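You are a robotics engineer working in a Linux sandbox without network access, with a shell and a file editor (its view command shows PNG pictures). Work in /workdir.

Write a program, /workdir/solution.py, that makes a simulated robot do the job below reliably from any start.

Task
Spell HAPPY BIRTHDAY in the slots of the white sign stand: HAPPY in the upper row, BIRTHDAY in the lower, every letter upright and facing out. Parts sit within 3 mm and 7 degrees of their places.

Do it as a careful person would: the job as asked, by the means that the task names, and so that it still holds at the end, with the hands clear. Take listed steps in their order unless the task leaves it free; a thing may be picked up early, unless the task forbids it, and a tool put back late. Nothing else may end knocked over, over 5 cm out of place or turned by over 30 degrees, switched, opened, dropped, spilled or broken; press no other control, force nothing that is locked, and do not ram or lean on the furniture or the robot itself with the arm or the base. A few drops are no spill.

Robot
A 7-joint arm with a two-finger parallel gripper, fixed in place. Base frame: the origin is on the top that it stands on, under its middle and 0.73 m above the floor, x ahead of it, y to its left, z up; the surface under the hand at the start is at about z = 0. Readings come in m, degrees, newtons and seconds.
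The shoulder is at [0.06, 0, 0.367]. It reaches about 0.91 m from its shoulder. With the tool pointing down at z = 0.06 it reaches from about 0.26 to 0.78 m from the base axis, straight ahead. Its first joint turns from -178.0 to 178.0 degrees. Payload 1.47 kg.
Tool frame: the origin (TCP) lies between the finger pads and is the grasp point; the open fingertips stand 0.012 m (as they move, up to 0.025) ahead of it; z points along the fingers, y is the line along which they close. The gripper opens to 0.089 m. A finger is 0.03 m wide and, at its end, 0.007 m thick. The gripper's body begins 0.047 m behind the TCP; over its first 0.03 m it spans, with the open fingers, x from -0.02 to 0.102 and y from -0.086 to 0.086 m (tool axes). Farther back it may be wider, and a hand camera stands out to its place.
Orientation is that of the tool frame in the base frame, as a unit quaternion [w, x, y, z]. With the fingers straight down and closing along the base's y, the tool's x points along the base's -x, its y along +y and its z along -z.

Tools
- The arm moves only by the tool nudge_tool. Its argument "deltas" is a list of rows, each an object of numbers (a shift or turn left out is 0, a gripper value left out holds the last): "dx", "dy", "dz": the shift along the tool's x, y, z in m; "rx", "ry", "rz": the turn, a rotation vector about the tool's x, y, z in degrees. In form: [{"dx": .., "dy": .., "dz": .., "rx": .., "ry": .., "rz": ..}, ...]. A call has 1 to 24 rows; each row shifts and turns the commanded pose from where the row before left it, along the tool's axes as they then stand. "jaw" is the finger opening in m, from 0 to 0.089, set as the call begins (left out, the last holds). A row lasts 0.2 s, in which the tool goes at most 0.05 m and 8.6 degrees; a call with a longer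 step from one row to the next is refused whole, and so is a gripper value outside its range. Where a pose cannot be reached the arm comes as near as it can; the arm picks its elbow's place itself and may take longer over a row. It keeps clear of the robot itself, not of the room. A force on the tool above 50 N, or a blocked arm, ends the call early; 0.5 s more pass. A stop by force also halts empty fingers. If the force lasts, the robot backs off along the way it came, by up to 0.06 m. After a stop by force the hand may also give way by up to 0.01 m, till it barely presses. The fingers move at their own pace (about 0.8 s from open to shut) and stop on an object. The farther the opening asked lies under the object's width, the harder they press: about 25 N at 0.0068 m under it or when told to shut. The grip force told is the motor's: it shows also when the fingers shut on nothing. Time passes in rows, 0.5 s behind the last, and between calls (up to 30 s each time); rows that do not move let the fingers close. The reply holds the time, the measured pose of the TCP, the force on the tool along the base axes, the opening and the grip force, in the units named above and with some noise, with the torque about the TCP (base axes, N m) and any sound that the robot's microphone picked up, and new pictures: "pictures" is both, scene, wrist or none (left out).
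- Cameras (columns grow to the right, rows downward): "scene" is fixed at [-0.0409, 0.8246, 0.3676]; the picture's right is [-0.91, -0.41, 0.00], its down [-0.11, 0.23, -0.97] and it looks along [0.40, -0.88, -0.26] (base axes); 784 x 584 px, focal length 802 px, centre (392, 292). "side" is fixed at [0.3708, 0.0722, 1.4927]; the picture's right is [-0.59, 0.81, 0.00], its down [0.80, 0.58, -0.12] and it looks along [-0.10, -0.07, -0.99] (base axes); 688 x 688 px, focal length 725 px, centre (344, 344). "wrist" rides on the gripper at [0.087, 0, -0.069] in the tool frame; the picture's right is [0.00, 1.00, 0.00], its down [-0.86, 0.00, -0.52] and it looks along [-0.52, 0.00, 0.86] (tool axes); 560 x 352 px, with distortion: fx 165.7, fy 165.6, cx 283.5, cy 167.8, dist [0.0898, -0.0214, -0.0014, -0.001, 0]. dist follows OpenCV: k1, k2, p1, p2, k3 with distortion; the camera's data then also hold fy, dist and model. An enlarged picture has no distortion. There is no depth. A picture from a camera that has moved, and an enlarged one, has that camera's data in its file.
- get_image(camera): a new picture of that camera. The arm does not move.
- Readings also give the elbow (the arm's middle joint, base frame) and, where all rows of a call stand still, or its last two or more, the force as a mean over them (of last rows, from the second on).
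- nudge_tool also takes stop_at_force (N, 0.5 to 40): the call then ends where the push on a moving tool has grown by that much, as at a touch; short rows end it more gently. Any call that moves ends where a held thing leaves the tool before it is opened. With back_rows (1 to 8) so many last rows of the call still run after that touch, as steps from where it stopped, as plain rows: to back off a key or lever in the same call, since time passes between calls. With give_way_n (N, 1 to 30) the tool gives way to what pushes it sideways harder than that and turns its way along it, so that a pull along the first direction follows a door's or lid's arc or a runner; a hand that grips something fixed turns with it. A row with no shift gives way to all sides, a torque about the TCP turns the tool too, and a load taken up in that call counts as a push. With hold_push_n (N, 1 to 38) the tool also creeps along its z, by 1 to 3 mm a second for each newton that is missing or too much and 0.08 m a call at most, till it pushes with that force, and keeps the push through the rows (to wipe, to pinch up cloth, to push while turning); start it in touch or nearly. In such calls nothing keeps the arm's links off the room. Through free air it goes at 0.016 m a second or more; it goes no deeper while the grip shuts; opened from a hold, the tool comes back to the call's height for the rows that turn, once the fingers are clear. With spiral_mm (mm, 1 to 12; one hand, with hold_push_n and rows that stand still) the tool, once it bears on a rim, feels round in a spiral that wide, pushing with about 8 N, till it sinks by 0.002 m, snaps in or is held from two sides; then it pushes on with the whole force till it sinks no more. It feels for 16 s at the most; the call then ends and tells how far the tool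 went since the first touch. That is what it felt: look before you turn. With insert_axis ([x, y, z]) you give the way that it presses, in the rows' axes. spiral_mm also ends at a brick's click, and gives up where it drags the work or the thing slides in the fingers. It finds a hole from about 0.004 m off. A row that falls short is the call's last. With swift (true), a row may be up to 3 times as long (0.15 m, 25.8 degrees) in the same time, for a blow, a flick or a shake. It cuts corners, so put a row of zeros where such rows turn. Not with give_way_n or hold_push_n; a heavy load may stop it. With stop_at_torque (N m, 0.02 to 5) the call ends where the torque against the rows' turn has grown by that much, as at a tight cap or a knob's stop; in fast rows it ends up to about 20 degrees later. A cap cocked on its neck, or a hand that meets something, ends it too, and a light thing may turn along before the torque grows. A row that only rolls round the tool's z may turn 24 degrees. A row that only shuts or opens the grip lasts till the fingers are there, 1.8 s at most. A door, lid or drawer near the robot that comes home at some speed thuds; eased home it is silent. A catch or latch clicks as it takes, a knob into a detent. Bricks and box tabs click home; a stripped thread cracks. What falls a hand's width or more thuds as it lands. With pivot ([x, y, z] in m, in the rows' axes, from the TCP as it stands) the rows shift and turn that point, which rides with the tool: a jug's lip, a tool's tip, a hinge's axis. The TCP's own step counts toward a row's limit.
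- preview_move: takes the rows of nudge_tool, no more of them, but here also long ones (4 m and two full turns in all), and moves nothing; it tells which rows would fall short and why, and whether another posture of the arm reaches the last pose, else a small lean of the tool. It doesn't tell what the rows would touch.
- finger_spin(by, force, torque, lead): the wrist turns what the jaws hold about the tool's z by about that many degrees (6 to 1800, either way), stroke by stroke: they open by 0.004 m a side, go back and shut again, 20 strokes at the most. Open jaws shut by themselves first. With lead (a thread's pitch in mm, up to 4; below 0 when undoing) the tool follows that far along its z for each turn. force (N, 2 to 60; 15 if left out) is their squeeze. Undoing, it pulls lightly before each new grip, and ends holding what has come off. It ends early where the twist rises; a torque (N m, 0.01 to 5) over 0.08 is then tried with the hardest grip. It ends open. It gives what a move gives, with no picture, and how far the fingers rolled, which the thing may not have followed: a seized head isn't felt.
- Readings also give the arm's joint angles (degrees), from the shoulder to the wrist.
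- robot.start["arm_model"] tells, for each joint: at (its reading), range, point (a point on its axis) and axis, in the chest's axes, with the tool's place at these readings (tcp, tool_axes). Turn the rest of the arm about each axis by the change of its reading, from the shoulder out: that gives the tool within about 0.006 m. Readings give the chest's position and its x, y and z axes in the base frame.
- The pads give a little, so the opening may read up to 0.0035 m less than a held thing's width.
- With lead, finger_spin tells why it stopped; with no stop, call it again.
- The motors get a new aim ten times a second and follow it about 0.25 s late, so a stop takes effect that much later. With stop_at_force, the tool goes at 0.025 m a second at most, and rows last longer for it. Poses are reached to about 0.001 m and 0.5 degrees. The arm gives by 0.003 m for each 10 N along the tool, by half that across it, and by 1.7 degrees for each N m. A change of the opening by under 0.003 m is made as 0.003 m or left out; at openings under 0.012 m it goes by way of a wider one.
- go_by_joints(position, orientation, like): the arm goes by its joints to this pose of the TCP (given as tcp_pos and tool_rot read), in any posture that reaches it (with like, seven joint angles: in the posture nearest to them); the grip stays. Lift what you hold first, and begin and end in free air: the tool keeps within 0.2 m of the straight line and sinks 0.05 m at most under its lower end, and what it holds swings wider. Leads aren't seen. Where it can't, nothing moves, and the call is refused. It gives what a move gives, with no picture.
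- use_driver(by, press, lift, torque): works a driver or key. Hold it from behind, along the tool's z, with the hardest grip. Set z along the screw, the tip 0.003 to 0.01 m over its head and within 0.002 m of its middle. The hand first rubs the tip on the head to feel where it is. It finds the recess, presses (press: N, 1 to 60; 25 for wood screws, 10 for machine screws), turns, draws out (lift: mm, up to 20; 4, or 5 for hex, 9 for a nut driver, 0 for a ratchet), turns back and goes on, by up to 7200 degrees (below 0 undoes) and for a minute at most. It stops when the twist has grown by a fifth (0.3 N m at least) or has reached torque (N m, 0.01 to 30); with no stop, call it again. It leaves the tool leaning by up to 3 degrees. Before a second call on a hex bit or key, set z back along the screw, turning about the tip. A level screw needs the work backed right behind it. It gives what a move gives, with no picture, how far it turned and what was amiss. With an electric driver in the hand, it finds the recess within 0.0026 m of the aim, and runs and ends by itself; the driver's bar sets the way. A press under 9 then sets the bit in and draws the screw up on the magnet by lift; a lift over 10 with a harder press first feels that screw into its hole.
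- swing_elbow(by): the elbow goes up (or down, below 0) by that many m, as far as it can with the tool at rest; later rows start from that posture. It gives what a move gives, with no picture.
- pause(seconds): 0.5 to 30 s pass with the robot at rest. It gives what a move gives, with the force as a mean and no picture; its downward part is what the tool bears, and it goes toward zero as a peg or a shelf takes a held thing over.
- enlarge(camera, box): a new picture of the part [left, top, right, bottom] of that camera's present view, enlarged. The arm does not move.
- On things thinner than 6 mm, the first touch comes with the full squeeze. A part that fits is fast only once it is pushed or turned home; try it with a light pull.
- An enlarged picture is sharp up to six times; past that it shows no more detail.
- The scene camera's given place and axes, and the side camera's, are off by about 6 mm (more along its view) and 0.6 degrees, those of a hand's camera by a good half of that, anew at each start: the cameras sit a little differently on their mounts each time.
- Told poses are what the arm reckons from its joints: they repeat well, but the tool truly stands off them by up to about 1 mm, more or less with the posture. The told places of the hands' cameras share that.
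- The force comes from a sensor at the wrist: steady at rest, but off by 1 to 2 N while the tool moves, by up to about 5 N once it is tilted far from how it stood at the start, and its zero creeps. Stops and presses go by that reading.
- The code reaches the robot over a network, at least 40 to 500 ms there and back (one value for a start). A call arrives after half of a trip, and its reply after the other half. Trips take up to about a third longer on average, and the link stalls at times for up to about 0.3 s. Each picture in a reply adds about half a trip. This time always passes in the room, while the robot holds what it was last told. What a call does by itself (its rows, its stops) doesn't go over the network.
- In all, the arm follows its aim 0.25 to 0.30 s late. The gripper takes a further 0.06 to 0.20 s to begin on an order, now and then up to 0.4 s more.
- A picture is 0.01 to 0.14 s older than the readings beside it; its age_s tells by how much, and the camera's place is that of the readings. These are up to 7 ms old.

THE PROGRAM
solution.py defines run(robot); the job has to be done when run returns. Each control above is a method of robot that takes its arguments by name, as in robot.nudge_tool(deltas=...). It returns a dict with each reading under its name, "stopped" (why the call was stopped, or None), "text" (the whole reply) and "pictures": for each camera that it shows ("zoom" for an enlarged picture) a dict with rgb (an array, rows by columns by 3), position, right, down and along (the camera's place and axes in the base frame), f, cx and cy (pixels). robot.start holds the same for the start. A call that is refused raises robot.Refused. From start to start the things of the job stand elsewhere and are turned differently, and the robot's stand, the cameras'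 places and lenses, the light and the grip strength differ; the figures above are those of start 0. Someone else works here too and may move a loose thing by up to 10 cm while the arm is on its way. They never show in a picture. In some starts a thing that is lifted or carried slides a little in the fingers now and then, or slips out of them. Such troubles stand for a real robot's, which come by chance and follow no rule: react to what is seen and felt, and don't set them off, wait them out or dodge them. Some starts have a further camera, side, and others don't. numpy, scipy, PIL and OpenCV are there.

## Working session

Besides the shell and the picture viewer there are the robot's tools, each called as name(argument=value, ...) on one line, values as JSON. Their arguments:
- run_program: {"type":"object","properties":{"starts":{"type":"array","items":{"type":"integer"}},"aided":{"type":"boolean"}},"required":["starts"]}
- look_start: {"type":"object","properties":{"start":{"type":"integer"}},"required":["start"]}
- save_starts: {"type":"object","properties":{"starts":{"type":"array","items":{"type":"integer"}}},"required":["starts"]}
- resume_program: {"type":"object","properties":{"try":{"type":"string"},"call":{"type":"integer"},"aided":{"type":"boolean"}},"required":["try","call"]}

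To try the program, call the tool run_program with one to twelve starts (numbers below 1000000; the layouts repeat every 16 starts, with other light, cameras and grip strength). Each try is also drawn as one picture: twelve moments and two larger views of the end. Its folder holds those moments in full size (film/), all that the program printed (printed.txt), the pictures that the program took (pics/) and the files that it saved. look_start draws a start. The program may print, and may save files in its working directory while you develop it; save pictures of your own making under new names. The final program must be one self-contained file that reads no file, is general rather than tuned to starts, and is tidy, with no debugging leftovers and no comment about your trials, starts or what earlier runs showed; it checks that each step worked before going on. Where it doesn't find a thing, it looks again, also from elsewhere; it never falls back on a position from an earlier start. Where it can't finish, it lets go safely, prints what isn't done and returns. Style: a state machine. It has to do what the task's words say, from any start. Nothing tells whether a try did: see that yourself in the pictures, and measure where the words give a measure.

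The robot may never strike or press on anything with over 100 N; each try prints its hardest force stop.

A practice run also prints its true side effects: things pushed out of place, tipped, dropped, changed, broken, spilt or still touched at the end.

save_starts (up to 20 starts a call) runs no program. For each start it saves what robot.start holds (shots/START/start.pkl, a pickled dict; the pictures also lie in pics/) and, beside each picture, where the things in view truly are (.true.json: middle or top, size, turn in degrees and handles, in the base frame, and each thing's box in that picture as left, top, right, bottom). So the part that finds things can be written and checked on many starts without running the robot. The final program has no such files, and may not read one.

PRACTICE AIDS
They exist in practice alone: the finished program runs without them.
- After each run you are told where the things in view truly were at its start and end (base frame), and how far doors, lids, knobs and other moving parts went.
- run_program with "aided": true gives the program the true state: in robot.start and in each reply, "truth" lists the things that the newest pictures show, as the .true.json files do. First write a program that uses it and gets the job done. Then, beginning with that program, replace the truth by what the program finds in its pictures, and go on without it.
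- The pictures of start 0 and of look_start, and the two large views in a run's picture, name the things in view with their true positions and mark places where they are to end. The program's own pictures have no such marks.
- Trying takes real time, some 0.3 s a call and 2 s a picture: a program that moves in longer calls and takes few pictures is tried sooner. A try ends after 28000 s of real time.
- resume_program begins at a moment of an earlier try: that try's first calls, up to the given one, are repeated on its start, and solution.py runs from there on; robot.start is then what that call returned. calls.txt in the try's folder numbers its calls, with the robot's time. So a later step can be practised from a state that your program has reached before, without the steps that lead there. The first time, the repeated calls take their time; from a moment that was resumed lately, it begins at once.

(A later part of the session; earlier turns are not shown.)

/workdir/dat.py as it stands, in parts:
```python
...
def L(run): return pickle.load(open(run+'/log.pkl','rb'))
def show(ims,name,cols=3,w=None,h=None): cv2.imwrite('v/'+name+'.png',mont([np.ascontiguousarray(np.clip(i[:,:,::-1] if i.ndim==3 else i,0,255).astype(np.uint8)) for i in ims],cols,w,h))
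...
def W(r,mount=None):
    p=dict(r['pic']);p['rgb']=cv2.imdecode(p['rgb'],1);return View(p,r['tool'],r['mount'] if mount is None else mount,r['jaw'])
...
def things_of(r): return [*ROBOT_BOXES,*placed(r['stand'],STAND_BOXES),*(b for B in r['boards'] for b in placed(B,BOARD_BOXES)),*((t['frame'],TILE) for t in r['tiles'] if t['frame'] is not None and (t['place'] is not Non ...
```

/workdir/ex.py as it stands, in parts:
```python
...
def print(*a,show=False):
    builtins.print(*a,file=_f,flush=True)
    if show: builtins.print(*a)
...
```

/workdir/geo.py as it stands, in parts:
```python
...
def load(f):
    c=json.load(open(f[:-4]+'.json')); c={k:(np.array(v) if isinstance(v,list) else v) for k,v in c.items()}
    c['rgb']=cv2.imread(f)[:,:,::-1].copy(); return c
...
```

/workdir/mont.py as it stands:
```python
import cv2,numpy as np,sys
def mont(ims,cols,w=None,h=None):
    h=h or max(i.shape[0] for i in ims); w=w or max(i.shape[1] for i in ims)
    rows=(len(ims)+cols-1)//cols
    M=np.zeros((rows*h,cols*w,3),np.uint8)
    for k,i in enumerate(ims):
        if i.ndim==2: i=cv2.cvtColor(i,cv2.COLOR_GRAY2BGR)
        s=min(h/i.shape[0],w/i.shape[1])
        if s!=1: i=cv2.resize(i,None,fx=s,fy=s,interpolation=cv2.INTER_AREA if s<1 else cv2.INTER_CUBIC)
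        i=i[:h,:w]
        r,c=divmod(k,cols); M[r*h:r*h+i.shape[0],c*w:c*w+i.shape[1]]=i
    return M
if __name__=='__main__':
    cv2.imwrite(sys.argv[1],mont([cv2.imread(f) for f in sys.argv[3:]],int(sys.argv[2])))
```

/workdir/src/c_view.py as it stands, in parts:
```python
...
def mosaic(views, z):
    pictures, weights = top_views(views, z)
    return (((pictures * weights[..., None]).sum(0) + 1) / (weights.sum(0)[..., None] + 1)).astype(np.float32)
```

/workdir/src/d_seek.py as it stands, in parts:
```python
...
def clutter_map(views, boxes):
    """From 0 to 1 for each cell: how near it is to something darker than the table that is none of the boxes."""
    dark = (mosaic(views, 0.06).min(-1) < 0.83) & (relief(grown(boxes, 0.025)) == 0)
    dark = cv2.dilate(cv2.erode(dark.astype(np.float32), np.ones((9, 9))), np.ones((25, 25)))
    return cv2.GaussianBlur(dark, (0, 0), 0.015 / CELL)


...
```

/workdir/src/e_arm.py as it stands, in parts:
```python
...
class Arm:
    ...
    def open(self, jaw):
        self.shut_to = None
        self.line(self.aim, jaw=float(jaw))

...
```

```bash
cd /workdir && grep -h "short" runs/025_*/log.txt | cut -c1-420; sed -n 470,473p runs/025_start27/calls.txt | cut -c1-600; python3 - <<'E'
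import re,glob,numpy as np
s=[]
for f in glob.glob('runs/023_*/log.txt')+glob.glob('runs/025_start[12][978]/log.txt'):
    for m in re.finditer(r'fit \d+ sign 1 sup ([\d.]+) moved \[(.*?)\] vs truth \[(.*?)\]',open(f).read()):
        e=np.array(m[3].split(),float)
        if abs(e[:2]).max()<6: s.append(float(m[1]))
s=np.sort(s);print(len(s),s[:30])
E
cat src/b_kin.py; cat src/d_seek.py
```

```text
    short 592 [ 3.6  1.8 -1.1 -0.3 -0.3 -0.6] [  20.   57.   -1.   86.   57.   78. -145.] time_s: 1038.7 tcp_pos: [0.4913, 0.3504, 0.0819] tool_rot: [-0.448, 0.367, 0.786, 0.217] ft_force: [-2.5, -1.6, 7.8] torque: [0.14, -0.47, -0.18] grip_width: 0.0381 grip_force: 0.2 joint angles: [20.1, 56.6, -0.8, 86.0, 57.0, 77.5, -145.1] elbow: [0.3168, 0.09
    short 593 [-3.7 -0.7  1.   0.3  0.2  0.6] [  19.   44.   -0.   91.   55.   83. -137.] time_s: 1040.6 tcp_pos: [0.4906, 0.3474, 0.1863] tool_rot: [-0.456, 0.372, 0.781, 0.21] ft_force: [-1.4, -0.8, 0.1] torque: [0.05, -0.12, -0.2] grip_width: 0.0381 grip_force: 0.0 joint angles: [18.7, 43.6, -0.1, 91.0, 54.7, 82.8, -137.2] elbow: [0.2869, 0.077,
    short 786 [ 6.5 -2.9 -0.2 -0.2 -0.  -0.7] [ 32.  -2.   2. 144.   1.  37. -76.] time_s: 1258.9 tcp_pos: [0.3854, 0.2191, 0.1914] tool_rot: [-0.004, 0.584, 0.812, 0.006] ft_force: [0.3, 0.1, -0.4] mean force: [0.32, 0.06, -0.45] torque: [-0.01, 0.02, 0.02] grip_width: 0.0889 grip_force: 0.1 joint angles: [31.8, -1.7, 1.9, 144.0, 1.3, 37.2,
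    short 472 [ -2.    0.1 -35.2  -0.1  -0.   -0.1] [ 64.  82.   0.  24.   3.  67. 152.] time_s: 793.0 tcp_pos: [0.3765, 0.6811, 0.0948] tool_rot: [-0.044, 0.711, -0.7, -0.044] ft_force: [0.1, 0.0, 0.1] torque: [0.0, 0.01, 0.0] grip_width: 0.034 grip_force: 0.0 joint angles: [64.1, 82.3, 0.5, 24.3, 2.9, 67.1, 152.3] elbow: [0.1902, 0.268, 0.354] o
    short 470 [-0.6  2.1  0.   0.  -0.   0. ] [ 35. -16.   0. 146.   0.  29.  -1.] time_s: 829.8 tcp_pos: [0.4176, 0.255, 0.2997] tool_rot: [-0.055, 0.935, 0.305, 0.173] ft_force: [0.7, 1.7, -0.5] torque: [-0.25, 0.07, -0.03] grip_width: 0.012 grip_force: 19.4 joint angles: [35.2, -16.4, 0.3, 146.3, 0.4, 29.2, -1.0] elbow: [0.0333, -0.0189, 
470 791.1 s enlarge
471 793.0 s nudge_tool
472 795.5 s nudge_tool
473 799.6 s go_by_joints
468 [0.13 0.85 0.87 0.87 0.88 0.88 0.88 0.88 0.88 0.88 0.88 0.88 0.88 0.89
 0.89 0.9  0.9  0.9  0.9  0.9  0.9  0.9  0.9  0.91 0.92 0.92 0.92 0.92
 0.92 0.92]

# ---------------------------------------------------------------- arm kinematics

SHOULDER = np.array([0.06, 0.0, 0.367])
UPPER_ARM = np.array([0.0525, 0.0, 0.293])
FOREARM = np.array([-0.0775, 0.0, 0.3426])
HAND = np.array([-0.076, 0.0, 0.247])
TOOL_AT_ZERO = np.diag([-1.0, -1.0, 1.0])
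LIMITS = np.array([[-175, 175], [-116, 118], [-175, 175], [28, 181], [-175, 175], [-95, 178], [-175, 175.0]])
LIMIT_COMFORT = np.array([15, 15, 15, 8, 12, 15, 15.0])

# Balls (link, centre, radius) that roughly fill the robot. Link 0 is the fixed part, link 7 the tool.
INNER_BALLS = [(0, (0, 0, -0.24), 0.055), (0, (0, 0, -0.17), 0.048), (0, (0, 0, -0.1), 0.048),
               (1, (0, 0, 0), 0.052), (2, (0, 0.06, 0), 0.052), (2, (0, 0.095, 0), 0.05),
               (2, (0, 0.075, 0.07), 0.05), (2, (0, 0.02, 0.13), 0.048)]
OUTER_BALLS = [(5, (0, -0.04, -0.11), 0.03), (5, (0, -0.075, -0.05), 0.028), (5, (0, -0.06, 0), 0.04),
               (6, (0, 0, 0), 0.04), (6, (-0.076, 0, 0), 0.045), (6, (-0.076, 0, 0.07), 0.042),
               (7, (0, 0, -0.09), 0.045), (7, (0.085, 0, -0.07), 0.025)]
ELBOW_BALLS = [(2, (0, 0.075, 0.07), 0.05), (2, (0, 0, 0.19), 0.05), (3, (0, 0, 0), 0.06),
               (4, (0, -0.08, 0), 0.05), (4, (-0.06, -0.05, 0.07), 0.05)]
MAST, MAST_RADIUS = np.array([-0.095, 0.165]), 0.03
HAND_EXTREMES = np.array([(0, 0, 0.055), (0.1, 0, -0.05), (0, 0.06, 0), (0, -0.06, 0)])
CLEAR_Z = 0.128
TURNING_ARM = (-13.0, 0.0, 136.0)
VIA_SPREAD = np.array([15, 20, 15, 20, 20, 20, 10.0])


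def about(axis, degrees):
    """A stack of rotation matrices about the y (1) or z (2) axis."""
    cos, sin = np.cos(np.radians(degrees)), np.sin(np.radians(degrees))
    i, j = (axis + 1) % 3, (axis + 2) % 3
    result = np.zeros(cos.shape + (3, 3))
    result[..., axis, axis] = 1
    result[..., i, i], result[..., j, j], result[..., i, j], result[..., j, i] = cos, cos, -sin, sin
    return result


def links(joints):
    """Origins and axes of the links 0 to 7 for a stack of postures."""
    origins = [np.tile(SHOULDER, (len(joints), 1))]
    axes = [np.tile(np.eye(3), (len(joints), 1, 1))]
    for i in range(7):
        axes.append(axes[-1] @ about(1 if i % 2 else 2, joints[:, i]))
        offset = {2: UPPER_ARM, 4: FOREARM, 6: HAND}.get(i, np.zeros(3))
        origins.append(origins[-1] + axes[-1 if i == 2 else -2] @ offset)
    axes[7] = axes[7] @ TOOL_AT_ZERO
    return origins, axes


def postures(tool, spacing=3.0):
    """The postures that put the tool at a pose, one for each branch and sampled angle of the last joint."""
    plain = np.degrees(np.arctan2(tool[1, 3], tool[0, 3] - SHOULDER[0])) - heading(tool)
    q7 = plain + np.arange(0, 360, spacing)
    hand = tool[:3, :3] @ TOOL_AT_ZERO @ about(2, -q7)
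    wrist = tool[:3, 3] - SHOULDER - hand @ HAND
    upper, fore = np.linalg.norm(UPPER_ARM), np.linalg.norm(FOREARM)
    straight = np.arctan2(UPPER_ARM[0], UPPER_ARM[2]) - np.arctan2(FOREARM[0], FOREARM[2])
    found = []
    with np.errstate(invalid="ignore"):
        q4 = np.degrees(straight + np.arccos(((wrist ** 2).sum(1) - upper ** 2 - fore ** 2) / (2 * upper * fore)))
        in_forearm = about(1, -q4) @ UPPER_ARM + FOREARM
        in_hand = np.einsum("nji,nj->ni", hand, wrist)
        roll = np.degrees(np.arcsin(-in_hand[:, 1] / in_forearm[:, 0]))
        for q5, sign in itertools.product((roll, 180 - roll), (1, -1)):
            q6 = np.degrees(np.arctan2(in_forearm[:, 0] * np.cos(np.radians(q5)), in_forearm[:, 2])
                            - np.arctan2(in_hand[:, 0], in_hand[:, 2]))
            arm = hand @ about(1, -q6) @ about(2, -q5) @ about(1, -q4)
            q1 = np.degrees(np.arctan2(sign * arm[:, 1, 2], sign * arm[:, 0, 2]))
            q2 = np.degrees(sign * np.arccos(np.clip(arm[:, 2, 2], -1, 1)))
            q3 = np.degrees(np.arctan2(sign * arm[:, 2, 1], -sign * arm[:, 2, 0]))
            found.append(np.stack([q1, q2, q3, q4, q5, q6, q7], 1))
    found = np.concatenate(found)
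    middle = LIMITS.mean(1)
    found = (found[np.isfinite(found).all(1)] - middle + 180) % 360 - 180 + middle
    return found[((found > LIMITS[:, 0] + 2) & (found < LIMITS[:, 1] - 2)).all(1)]


def body_gap(origins, axes):
    """The narrowest gap between the hand and the robot's own body, or between the elbow and the mast."""
    def placed(balls):
        return (np.stack([origins[k] + axes[k] @ np.array(centre, float) for k, centre, _ in balls], 1),
                np.array([radius for _, _, radius in balls]))

    (inner, inner_r), (outer, outer_r), (elbow, elbow_r) = map(placed, (INNER_BALLS, OUTER_BALLS, ELBOW_BALLS))
    gap = (np.linalg.norm(inner[:, :, None] - outer[:, None], axis=-1) - inner_r[:, None] - outer_r).min((1, 2))
    return np.minimum(gap, (np.linalg.norm(elbow[..., :2] - MAST, axis=-1) - elbow_r - MAST_RADIUS).min(1))


def strain(joints):
    """How awkward postures are: near a joint's end or the robot's body, with the wrist low or the elbow swung out."""
    origins, axes = links(joints)
    margin = np.minimum(joints - LIMITS[:, 0], LIMITS[:, 1] - joints)
    swing = np.degrees(np.arcsin(np.minimum(np.abs(axes[4][:, 2, 1]), 1)))
    return (150 * (np.maximum(1 - margin / LIMIT_COMFORT, 0) ** 2).sum(1) + 1000 * (margin < 1).any(1)
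            + 150 * np.maximum(1 - body_gap(origins, axes) / 0.06, 0) ** 2 + 1000 * (origins[3][:, 2] < 0.3)
            + 4000 * np.maximum(0.165 - origins[6][:, 2], 0) + 1000 * (origins[6][:, 2] < 0.115)
            + swing + 0.25 * np.abs(joints[:, 4]) + 0.15 * np.abs(joints[:, 2]))


def follow(joints, target):
    """Predict a straight move from each posture: the end postures and the worst strain on the way."""
    origins, axes = links(joints)
    start, start_axes = origins[7], axes[7]
    swing = Rotation.from_matrix(target[:3, :3] @ start_axes[0].T).as_rotvec()
    length = max(np.linalg.norm(target[:3, 3] - start[0]), 0.3 * np.linalg.norm(swing), 1e-3)
    steps = int(np.ceil(length / 0.005))
    worst = np.zeros(len(joints))
    for share in np.arange(1, steps + 1) / steps:
        aim = start + (target[:3, 3] - start) * share
        aim_axes = Rotation.from_rotvec(swing * share).as_matrix() @ start_axes
        before = joints
        for _ in range(3):
            origins, axes = links(joints)
            spins = np.stack([axes[i + 1][:, :, 1 if i % 2 else 2] for i in range(7)], 1)
            arms = origins[7][:, None] - np.stack(origins[1:], 1)
            jacobian = np.concatenate([np.cross(spins, arms), spins], 2)
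            error = np.concatenate([aim - origins[7], 0.5 * np.cross(axes[7], aim_axes, axis=1).sum(2)], 1)
            square = jacobian.transpose(0, 2, 1) @ jacobian + 1e-6 * np.eye(6)
            joints = joints + np.degrees(jacobian @ np.linalg.solve(square, error[..., None]))[..., 0]
        degrees_per_mm = np.abs(joints - before).max(1) * steps / length / 1000
        short = np.linalg.norm(error[:, :3], axis=1) > 0.002
        worst = np.maximum(worst, strain(joints) + 25 * degrees_per_mm + 1000 * short)
    return joints, worst


def plan(path):
    """Postures for a path's first pose from which straight moves reach the others: (costs, postures), best first."""
    if any(len(postures(tool, 6.0)) == 0 for tool in path[1:]):
        return np.zeros(0), np.zeros((0, 7))
    starts = postures(path[0])
    if len(starts) == 0:
        return np.zeros(0), starts
    cost = strain(starts)
    keep = np.argsort(cost)[:120]
    starts, cost, joints = starts[keep], cost[keep], starts[keep]
    for tool in path[1:]:
        joints, worst = follow(joints, tool)
        cost = np.maximum(cost, worst)
    order = [i for i in np.argsort(cost) if cost[i] < 1000]
    return cost[order], starts[order]


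def path_cost(path):
    costs, _ = plan(path)
    return costs[0] if len(costs) else np.inf


def tool_at(joints):
    origins, axes = links(joints[None])
    result = shift(*origins[7][0])
    result[:3, :3] = axes[7][0]
    return result


def room(joints):
    """For each posture: the height of the lowest point of the hand and a held tile, and the gap to the body."""
    origins, axes = links(joints)
    return (origins[7][:, None, 2] + axes[7][:, 2] @ HAND_EXTREMES.T).min(1), body_gap(origins, axes)


def route(start, end):
    """Postures through which a move by the joints stays high and clear of the body, or None."""
    heights, gaps = room(np.array([start, end]))
    floor, least_gap = min(CLEAR_Z, heights.min() - 0.003), min(0.03, gaps.min() - 0.003)

    def free(ways):
        height, gap = room(ways.reshape(-1, 7))
        return ((height > floor) & (gap > least_gap)).reshape(ways.shape[:-1]).all(0)

    if free(np.linspace(start, end, 30)):
        return [end]
    dice = np.random.default_rng(0)
    stops = start + dice.uniform(0, 1, (400, 1)) * (end - start) + dice.normal(0, 1, (400, 7)) * VIA_SPREAD
    stops = np.clip(stops, LIMITS[:, 0] + 8, LIMITS[:, 1] - 8)
    stops = stops[free(np.linspace(start, stops, 20)) & free(np.linspace(stops, end, 20))]
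    if len(stops) == 0:
        return None
    detour = np.linalg.norm(stops - start, axis=1) + np.linalg.norm(stops - end, axis=1)
    return [stops[np.argmin(detour + 0.1 * strain(stops))], end]


def turning_stops(start, end):
    """Postures in which the wrist is straightened and turned over, high above the table."""
    sweep = end[4] - start[4]
    if abs(sweep) < 70:
        return []
    places = links(np.array([start, end]))[0][7] - SHOULDER
    arm = [np.degrees(np.arctan2(places[:, 1], places[:, 0])).mean(), *TURNING_ARM]
    roll = np.clip(end[6], max(-165, -165 - sweep), min(165, 165 - sweep))
    return [np.array([*arm, start[4], 0, roll + sweep]), np.array([*arm, end[4], 0, roll])]


def bow(start, end):
    """How far the tool leaves the straight line in a move by the joints."""
    one, middle, other = links(np.linspace(start, end, 3))[0][7]
    return np.linalg.norm(middle - (one + other) / 2)


# ---------------------------------------------------------------- finding a tile that has fallen or been moved

RESTING = [turn(x=90), turn(y=90), np.eye(4)]
# A tile's edges: the direction of each and the normals of the two faces that meet there.
EDGES = np.array([np.roll(np.eye(3), -axis, 0) * [[1], [one], [other]]
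                  for axis, one, other in itertools.product(range(3), (1, -1), (1, -1))])


def relief(boxes):
    """For each cell of the table: the height of what stands on it."""
    heights = np.zeros(table_grid(0).shape[:2], np.float32)
    for frame, half in sorted(boxes, key=lambda box: bounds([box])[:, 2].max()):
        points = bounds([(frame, half)])
        cv2.fillConvexPoly(heights, cv2.convexHull(np.rint(cells(points)).astype(np.int32)), points[:, 2].max())
    return heights


def cells(points):
    return (points[..., 1::-1] - WORK_AREA[0, ::-1]) / CELL


def clutter_map(views, boxes):
    """From 0 to 1 for each cell: how near it is to something darker than the table that is none of the boxes."""
    dark = (mosaic(views, 0.06).min(-1) < 0.83) & (relief(grown(boxes, 0.025)) == 0)
    dark = cv2.dilate(cv2.erode(dark.astype(np.float32), np.ones((9, 9))), np.ones((25, 25)))
    return cv2.GaussianBlur(dark, (0, 0), 0.015 / CELL)


def akin(colours, colour):
    """From 0 to 1: how well colours could be the given one, in any light and with any white balance."""
    angle = np.degrees(np.arccos(np.clip(unit(colours + 8) @ unit(colour + 8), -1, 1)))
    return 1 / (1 + (angle / 11) ** 4)


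def novelty(view, before):
    """From 0 to 1 for each pixel: how much it differs from all pixels near it in an earlier view from the same pose."""
    now, then, window = np.log(view.image + 15), np.log(before.image + 15), np.ones((5, 5))
    now = now - np.median(now - then, axis=(0, 1))
    excess = now - np.clip(now, cv2.erode(then, window), cv2.dilate(then, window))
    return np.clip(np.linalg.norm(excess, axis=-1) / 0.15 - 0.2, 0.02, 1)


def cover(view, boxes):
    """1 for the pixels in which one of the boxes lies, else 0."""
    mask = np.zeros(view.image.shape[:2], np.float32)
    for box in boxes:
        points = bounds([box])
        if view.shows(points, border=-30).any():
            cv2.fillConvexPoly(mask, cv2.convexHull(np.rint(view.project(points)).astype(np.int32)), 1)
    return mask


def tile_candidates(views, signs, heights, last_seen, count):
    """The places at which the views' signs of a tile agree best: (score, frame), best first."""
    grid = table_grid(heights + 0.012)
    seen = [view.shows(grid, ROBOT_BOXES) * (view.eye[2] / np.linalg.norm(grid - view.eye, axis=-1)) ** 2
            for view in views]
    score = sum(weight * lookup(picture, view.project(grid)) for view, picture, weight in zip(views, signs, seen))
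    score = cv2.GaussianBlur(score / (sum(seen) + 0.2), (0, 0), 0.008 / CELL)
    score /= 1 + (np.linalg.norm(grid[..., :2] - last_seen[:2, 3], axis=-1) / 0.22) ** 3
    found = []
    for _ in range(count):
        cell = np.unravel_index(np.argmax(score), score.shape)
        found.append((score[cell], shift(*grid[cell]) @ shift(z=-0.012)))
        score[np.linalg.norm(grid[..., :2] - grid[cell][:2], axis=-1) < 0.04] = 0
    return found


def outline_score(views, places, axes, colour, reach):
    """For each pose: how much of a tile's outline there has its colour within `reach` inside and another outside."""
    along, front, side = EDGES.transpose(1, 0, 2)
    points = ((front + side) + along * np.array([-0.6, 0, 0.6])[:, None, None]) * TILE
    total = 0
    for view in views:
        sight = np.einsum("nji,nj->ni", axes, view.eye - places)[:, None] - points[1]
        which, edge = np.nonzero((sight * front).sum(-1) * (sight * side).sum(-1) < 0)
        out = unit(np.cross(along[edge], sight[which, edge]))
        out *= reach * np.sign((out * points[1, edge]).sum(-1, keepdims=True))
        inner, outer = (view.colours(places[which] + (axes[which] @ (points[:, edge] + sign * out).transpose(1, 2, 0)
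                                                      ).transpose(2, 0, 1)) for sign in (-1, 1))
        contrast = np.tanh(np.linalg.norm(np.log((inner + 15) / (outer + 15)), axis=-1) / 0.25)
        inside, outside = akin(inner, colour), akin(outer, colour)
        score = (contrast * inside * (1 - 0.4 * outside)).mean(0)
        weight = np.sqrt(along[edge] @ TILE)
        total = total + np.bincount(which, score * weight) / np.bincount(which, weight)
    return total / len(views)


def likely_poses(views, spot, colour, heights):
    """Poses near a spot at which the views seem to show a tile, the likeliest first."""
    if len(views) < 2:
        return []
    dice, count, chains = np.random.default_rng(0), 40000, 40
    turns = (Rotation.from_rotvec(dice.normal(0, 1, (count, 3)) * dice.choice((0, 0.35), (count, 1)))
             * Rotation.from_euler("z", dice.uniform(0, np.pi, (count, 1)))
             * Rotation.from_matrix(np.array(RESTING)[dice.choice(3, count, p=(0.5, 0.25, 0.25)), :3, :3]))
    axes, places = turns.as_matrix(), spot[:3, 3] + dice.normal(0, 1, (count, 3)) * dice.choice((0.01, 0.025), (count, 1))
    points = places[:, None] + (corners(TILE - 0.002) * [[[1, 1, share]] for share in (0.33, 1)]
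                                ).reshape(-1, 3) @ axes.transpose(0, 2, 1)
    places[:, 2] += (lookup(heights, cells(points) + 0.5) - points[..., 2]).max(1) + 0.002
    score = outline_score(views, places, axes, colour, 0.004)
    best = np.argsort(-score)[:chains]
    for reach in (0.004, 0.003, 0.003, 0.002, 0.002, 0.0015, 0.001, 0.001):
        steps = dice.normal(0, 1, (chains, 60, 6)) * dice.uniform(0, reach, (chains, 60, 1))
        steps[:, 0] = 0
        places = (places[best, None] + steps[..., :3]).reshape(-1, 3)
        axes = Rotation.from_rotvec(45 * steps[..., 3:].reshape(-1, 3)).as_matrix() @ axes[best].repeat(60, 0)
        score = outline_score(views, places, axes, colour, reach)
        best = score.reshape(chains, 60).argmax(1) + 60 * np.arange(chains)
    return [pose(places[i], Rotation.from_matrix(axes[i]).as_rotvec(degrees=True))
            for i in best[np.argsort(-score[best])]]
```

```bash
cd /workdir && cat > /tmp/t47.py <<'E'
from dat import *
log=L('runs/025_start24')
vs=[W(r) for r in log[162:171]]
r=log[181]
boxes=things_of(r)
cl=clutter_map(vs,boxes)
m=mosaic(vs,0.06)*130
m2=m.copy();m2[...,0]+=cl*120
print([t for t in log[178]['truth'] if 'letter' not in t['name']])
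show([cv2.resize(i,None,fx=1.3,fy=1.3) for i in (m,m2)]+[W(log[k]).image for k in (175,176,177,178,181)],'m',cols=2,w=900,h=440)
import json
print([t for f in glob.glob('shots/8/pics/*.true.json') for t in json.load(open(f))['things'] if 'letter' not in t['name']])
E
python3 - < /tmp/t47.py; grep -A3 "PICK 4" runs/025_start24/log.txt | grep -E "nudge|PICK" | sed -E 's/stopped in row ([0-9]+): [^[]*/row \1 /' | cut -c1-170
```

```text
[{'name': 'sign stand', 'centre': [0.214, 0.275, 0.033], 'size': [0.3, 0.108, 0.066], 'yaw': -93.0, 'tilt': 0, 'foot_top_z': [0.0, 0.066]}, {'name': 'favour jar lid', 'centre': [0.566, 0.35, 0.081], 'size': [0.071, 0.071, 0.014], 'yaw': 90.0, 'tilt': 0, 'foot_top_z': [0.074, 0.088]}, {'name': 'favour jar', 'centre': [0.566, 0.35, 0.043], 'size': [0.072, 0.071, 0.085], 'yaw': 90.0, 'tilt': 0, 'foot_top_z': [0.0, 0.085]}]
[{'name': 'sign stand', 'centre': [0.214, 0.275, 0.033], 'size': [0.3, 0.108, 0.066], 'yaw': -93.0, 'tilt': 0, 'foot_top_z': [0.0, 0.066], 'box': [128, -52, 404, 25]}, {'name': 'favour jar lid', 'centre': [0.565, 0.35, 0.081], 'size': [0.071, 0.071, 0.014], 'yaw': 90.0, 'tilt': 0, 'foot_top_z': [0.074, 0.088], 'box': [292, 181, 326, 211]}, {'name': 'favour jar', 'centre': [0.565, 0.35, 0.043], 'size': [0.072, 0.071, 0.085], 'yaw': 90.0, 'tilt': 0, 'foot_top_z': [0.0, 0.085], 'box': [291, 165, 323, 193]}, {'name': 'sign stand', 'centre': [0.214, 0.275, 0.033], 'size': [0.3, 0.108, 0.066], 'yaw': -93.0, 'tilt': 0, 'foot_top_z': [0.0, 0.066], 'box': [319, 221, 417, 379]}, {'name': 'favour jar lid', 'centre': [0.565, 0.35, 0.081], 'size': [0.071, 0.071, 0.014], 'yaw': 90.0, 'tilt': 0, 'foot_top_z': [0.074, 0.088], 'box': [509, 350, 550, 390]}, {'name': 'favour jar', 'centre': [0.565, 0.35, 0.043], 'size': [0.072, 0.071, 0.085],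 'yaw': 90.0, 'tilt': 0, 'foot_top_z': [0.0, 0.085], 'box': [499, 352, 528, 391]}, {'name': 'sign stand', 'centre': [0.214, 0.275, 0.033], 'size': [0.3, 0.108, 0.066], 'yaw': -93.0, 'tilt': 0, 'foot_top_z': [0.0, 0.066], 'box': [399, 258, 573, 425]}, {'name': 'favour jar lid', 'centre': [0.565, 0.35, 0.081], 'size': [0.071, 0.071, 0.014], 'yaw': 90.0, 'tilt': 0, 'foot_top_z': [0.074, 0.088], 'box': [201, 254, 254, 284]}, {'name': 'favour jar', 'centre': [0.565, 0.35, 0.043], 'size': [0.072, 0.071, 0.085], 'yaw': 90.0, 'tilt': 0, 'foot_top_z': [0.0, 0.085], 'box': [206, 275, 258, 334]}]
228 t 401.9 PICK 4 [ 58. -10.  11. 151.  -1.  46. -18.]
297 t 523.1 PICK 4 [-16.  24.   3. 114.  -4.  50.  -8.]
366 t 643.8 PICK 4 [ -1.  15.  -3. 128. -10.  41. -54.]
455 t 789.7 PICK 4 [ 50.  30.   1. 104. -11.  48. -70.]
    459 nudge_tool row 5 [0.4809, 0.3609, 0.0619] F [0.1, -0.4, 0.6] T [0.09, -0.07, -0.01] 0.0385
534 t 927.2 PICK 4 [ 51.  30.  -0. 104. -11.  48. -71.]
    539 nudge_tool row 3 [0.4851, 0.3541, 0.0745] F [-1.0, -0.9, -0.1] T [0.11, -0.1, -0.12] 0.0381
553 t 961.0 PICK 4 [ 51.  31.   0. 104. -11.  48. -71.]
    558 nudge_tool row 3 [0.4819, 0.3599, 0.0802] F [-1.3, -0.8, 1.0] T [0.06, -0.14, -0.18] 0.0381
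572 t 995.1 PICK 4 [ 51.  31.   0. 104. -11.  48. -71.]
    576 nudge_tool row 4 [0.4925, 0.3468, 0.0719] F [-0.4, -0.2, 0.0] T [0.03, -0.06, -0.02] 0.0381
589 t 1029.2 PICK 4 [ 51.  30.   0. 104. -11.  48. -71.]
594 t 1041.4 PICK 4 [  19.   43.   -0.   91.   55.   83. -137.]
    598 nudge_tool row 5 [0.4808, 0.3606, 0.0623] F [-0.2, -0.4, 0.7] T [0.08, -0.1, -0.03] 0.0381
```

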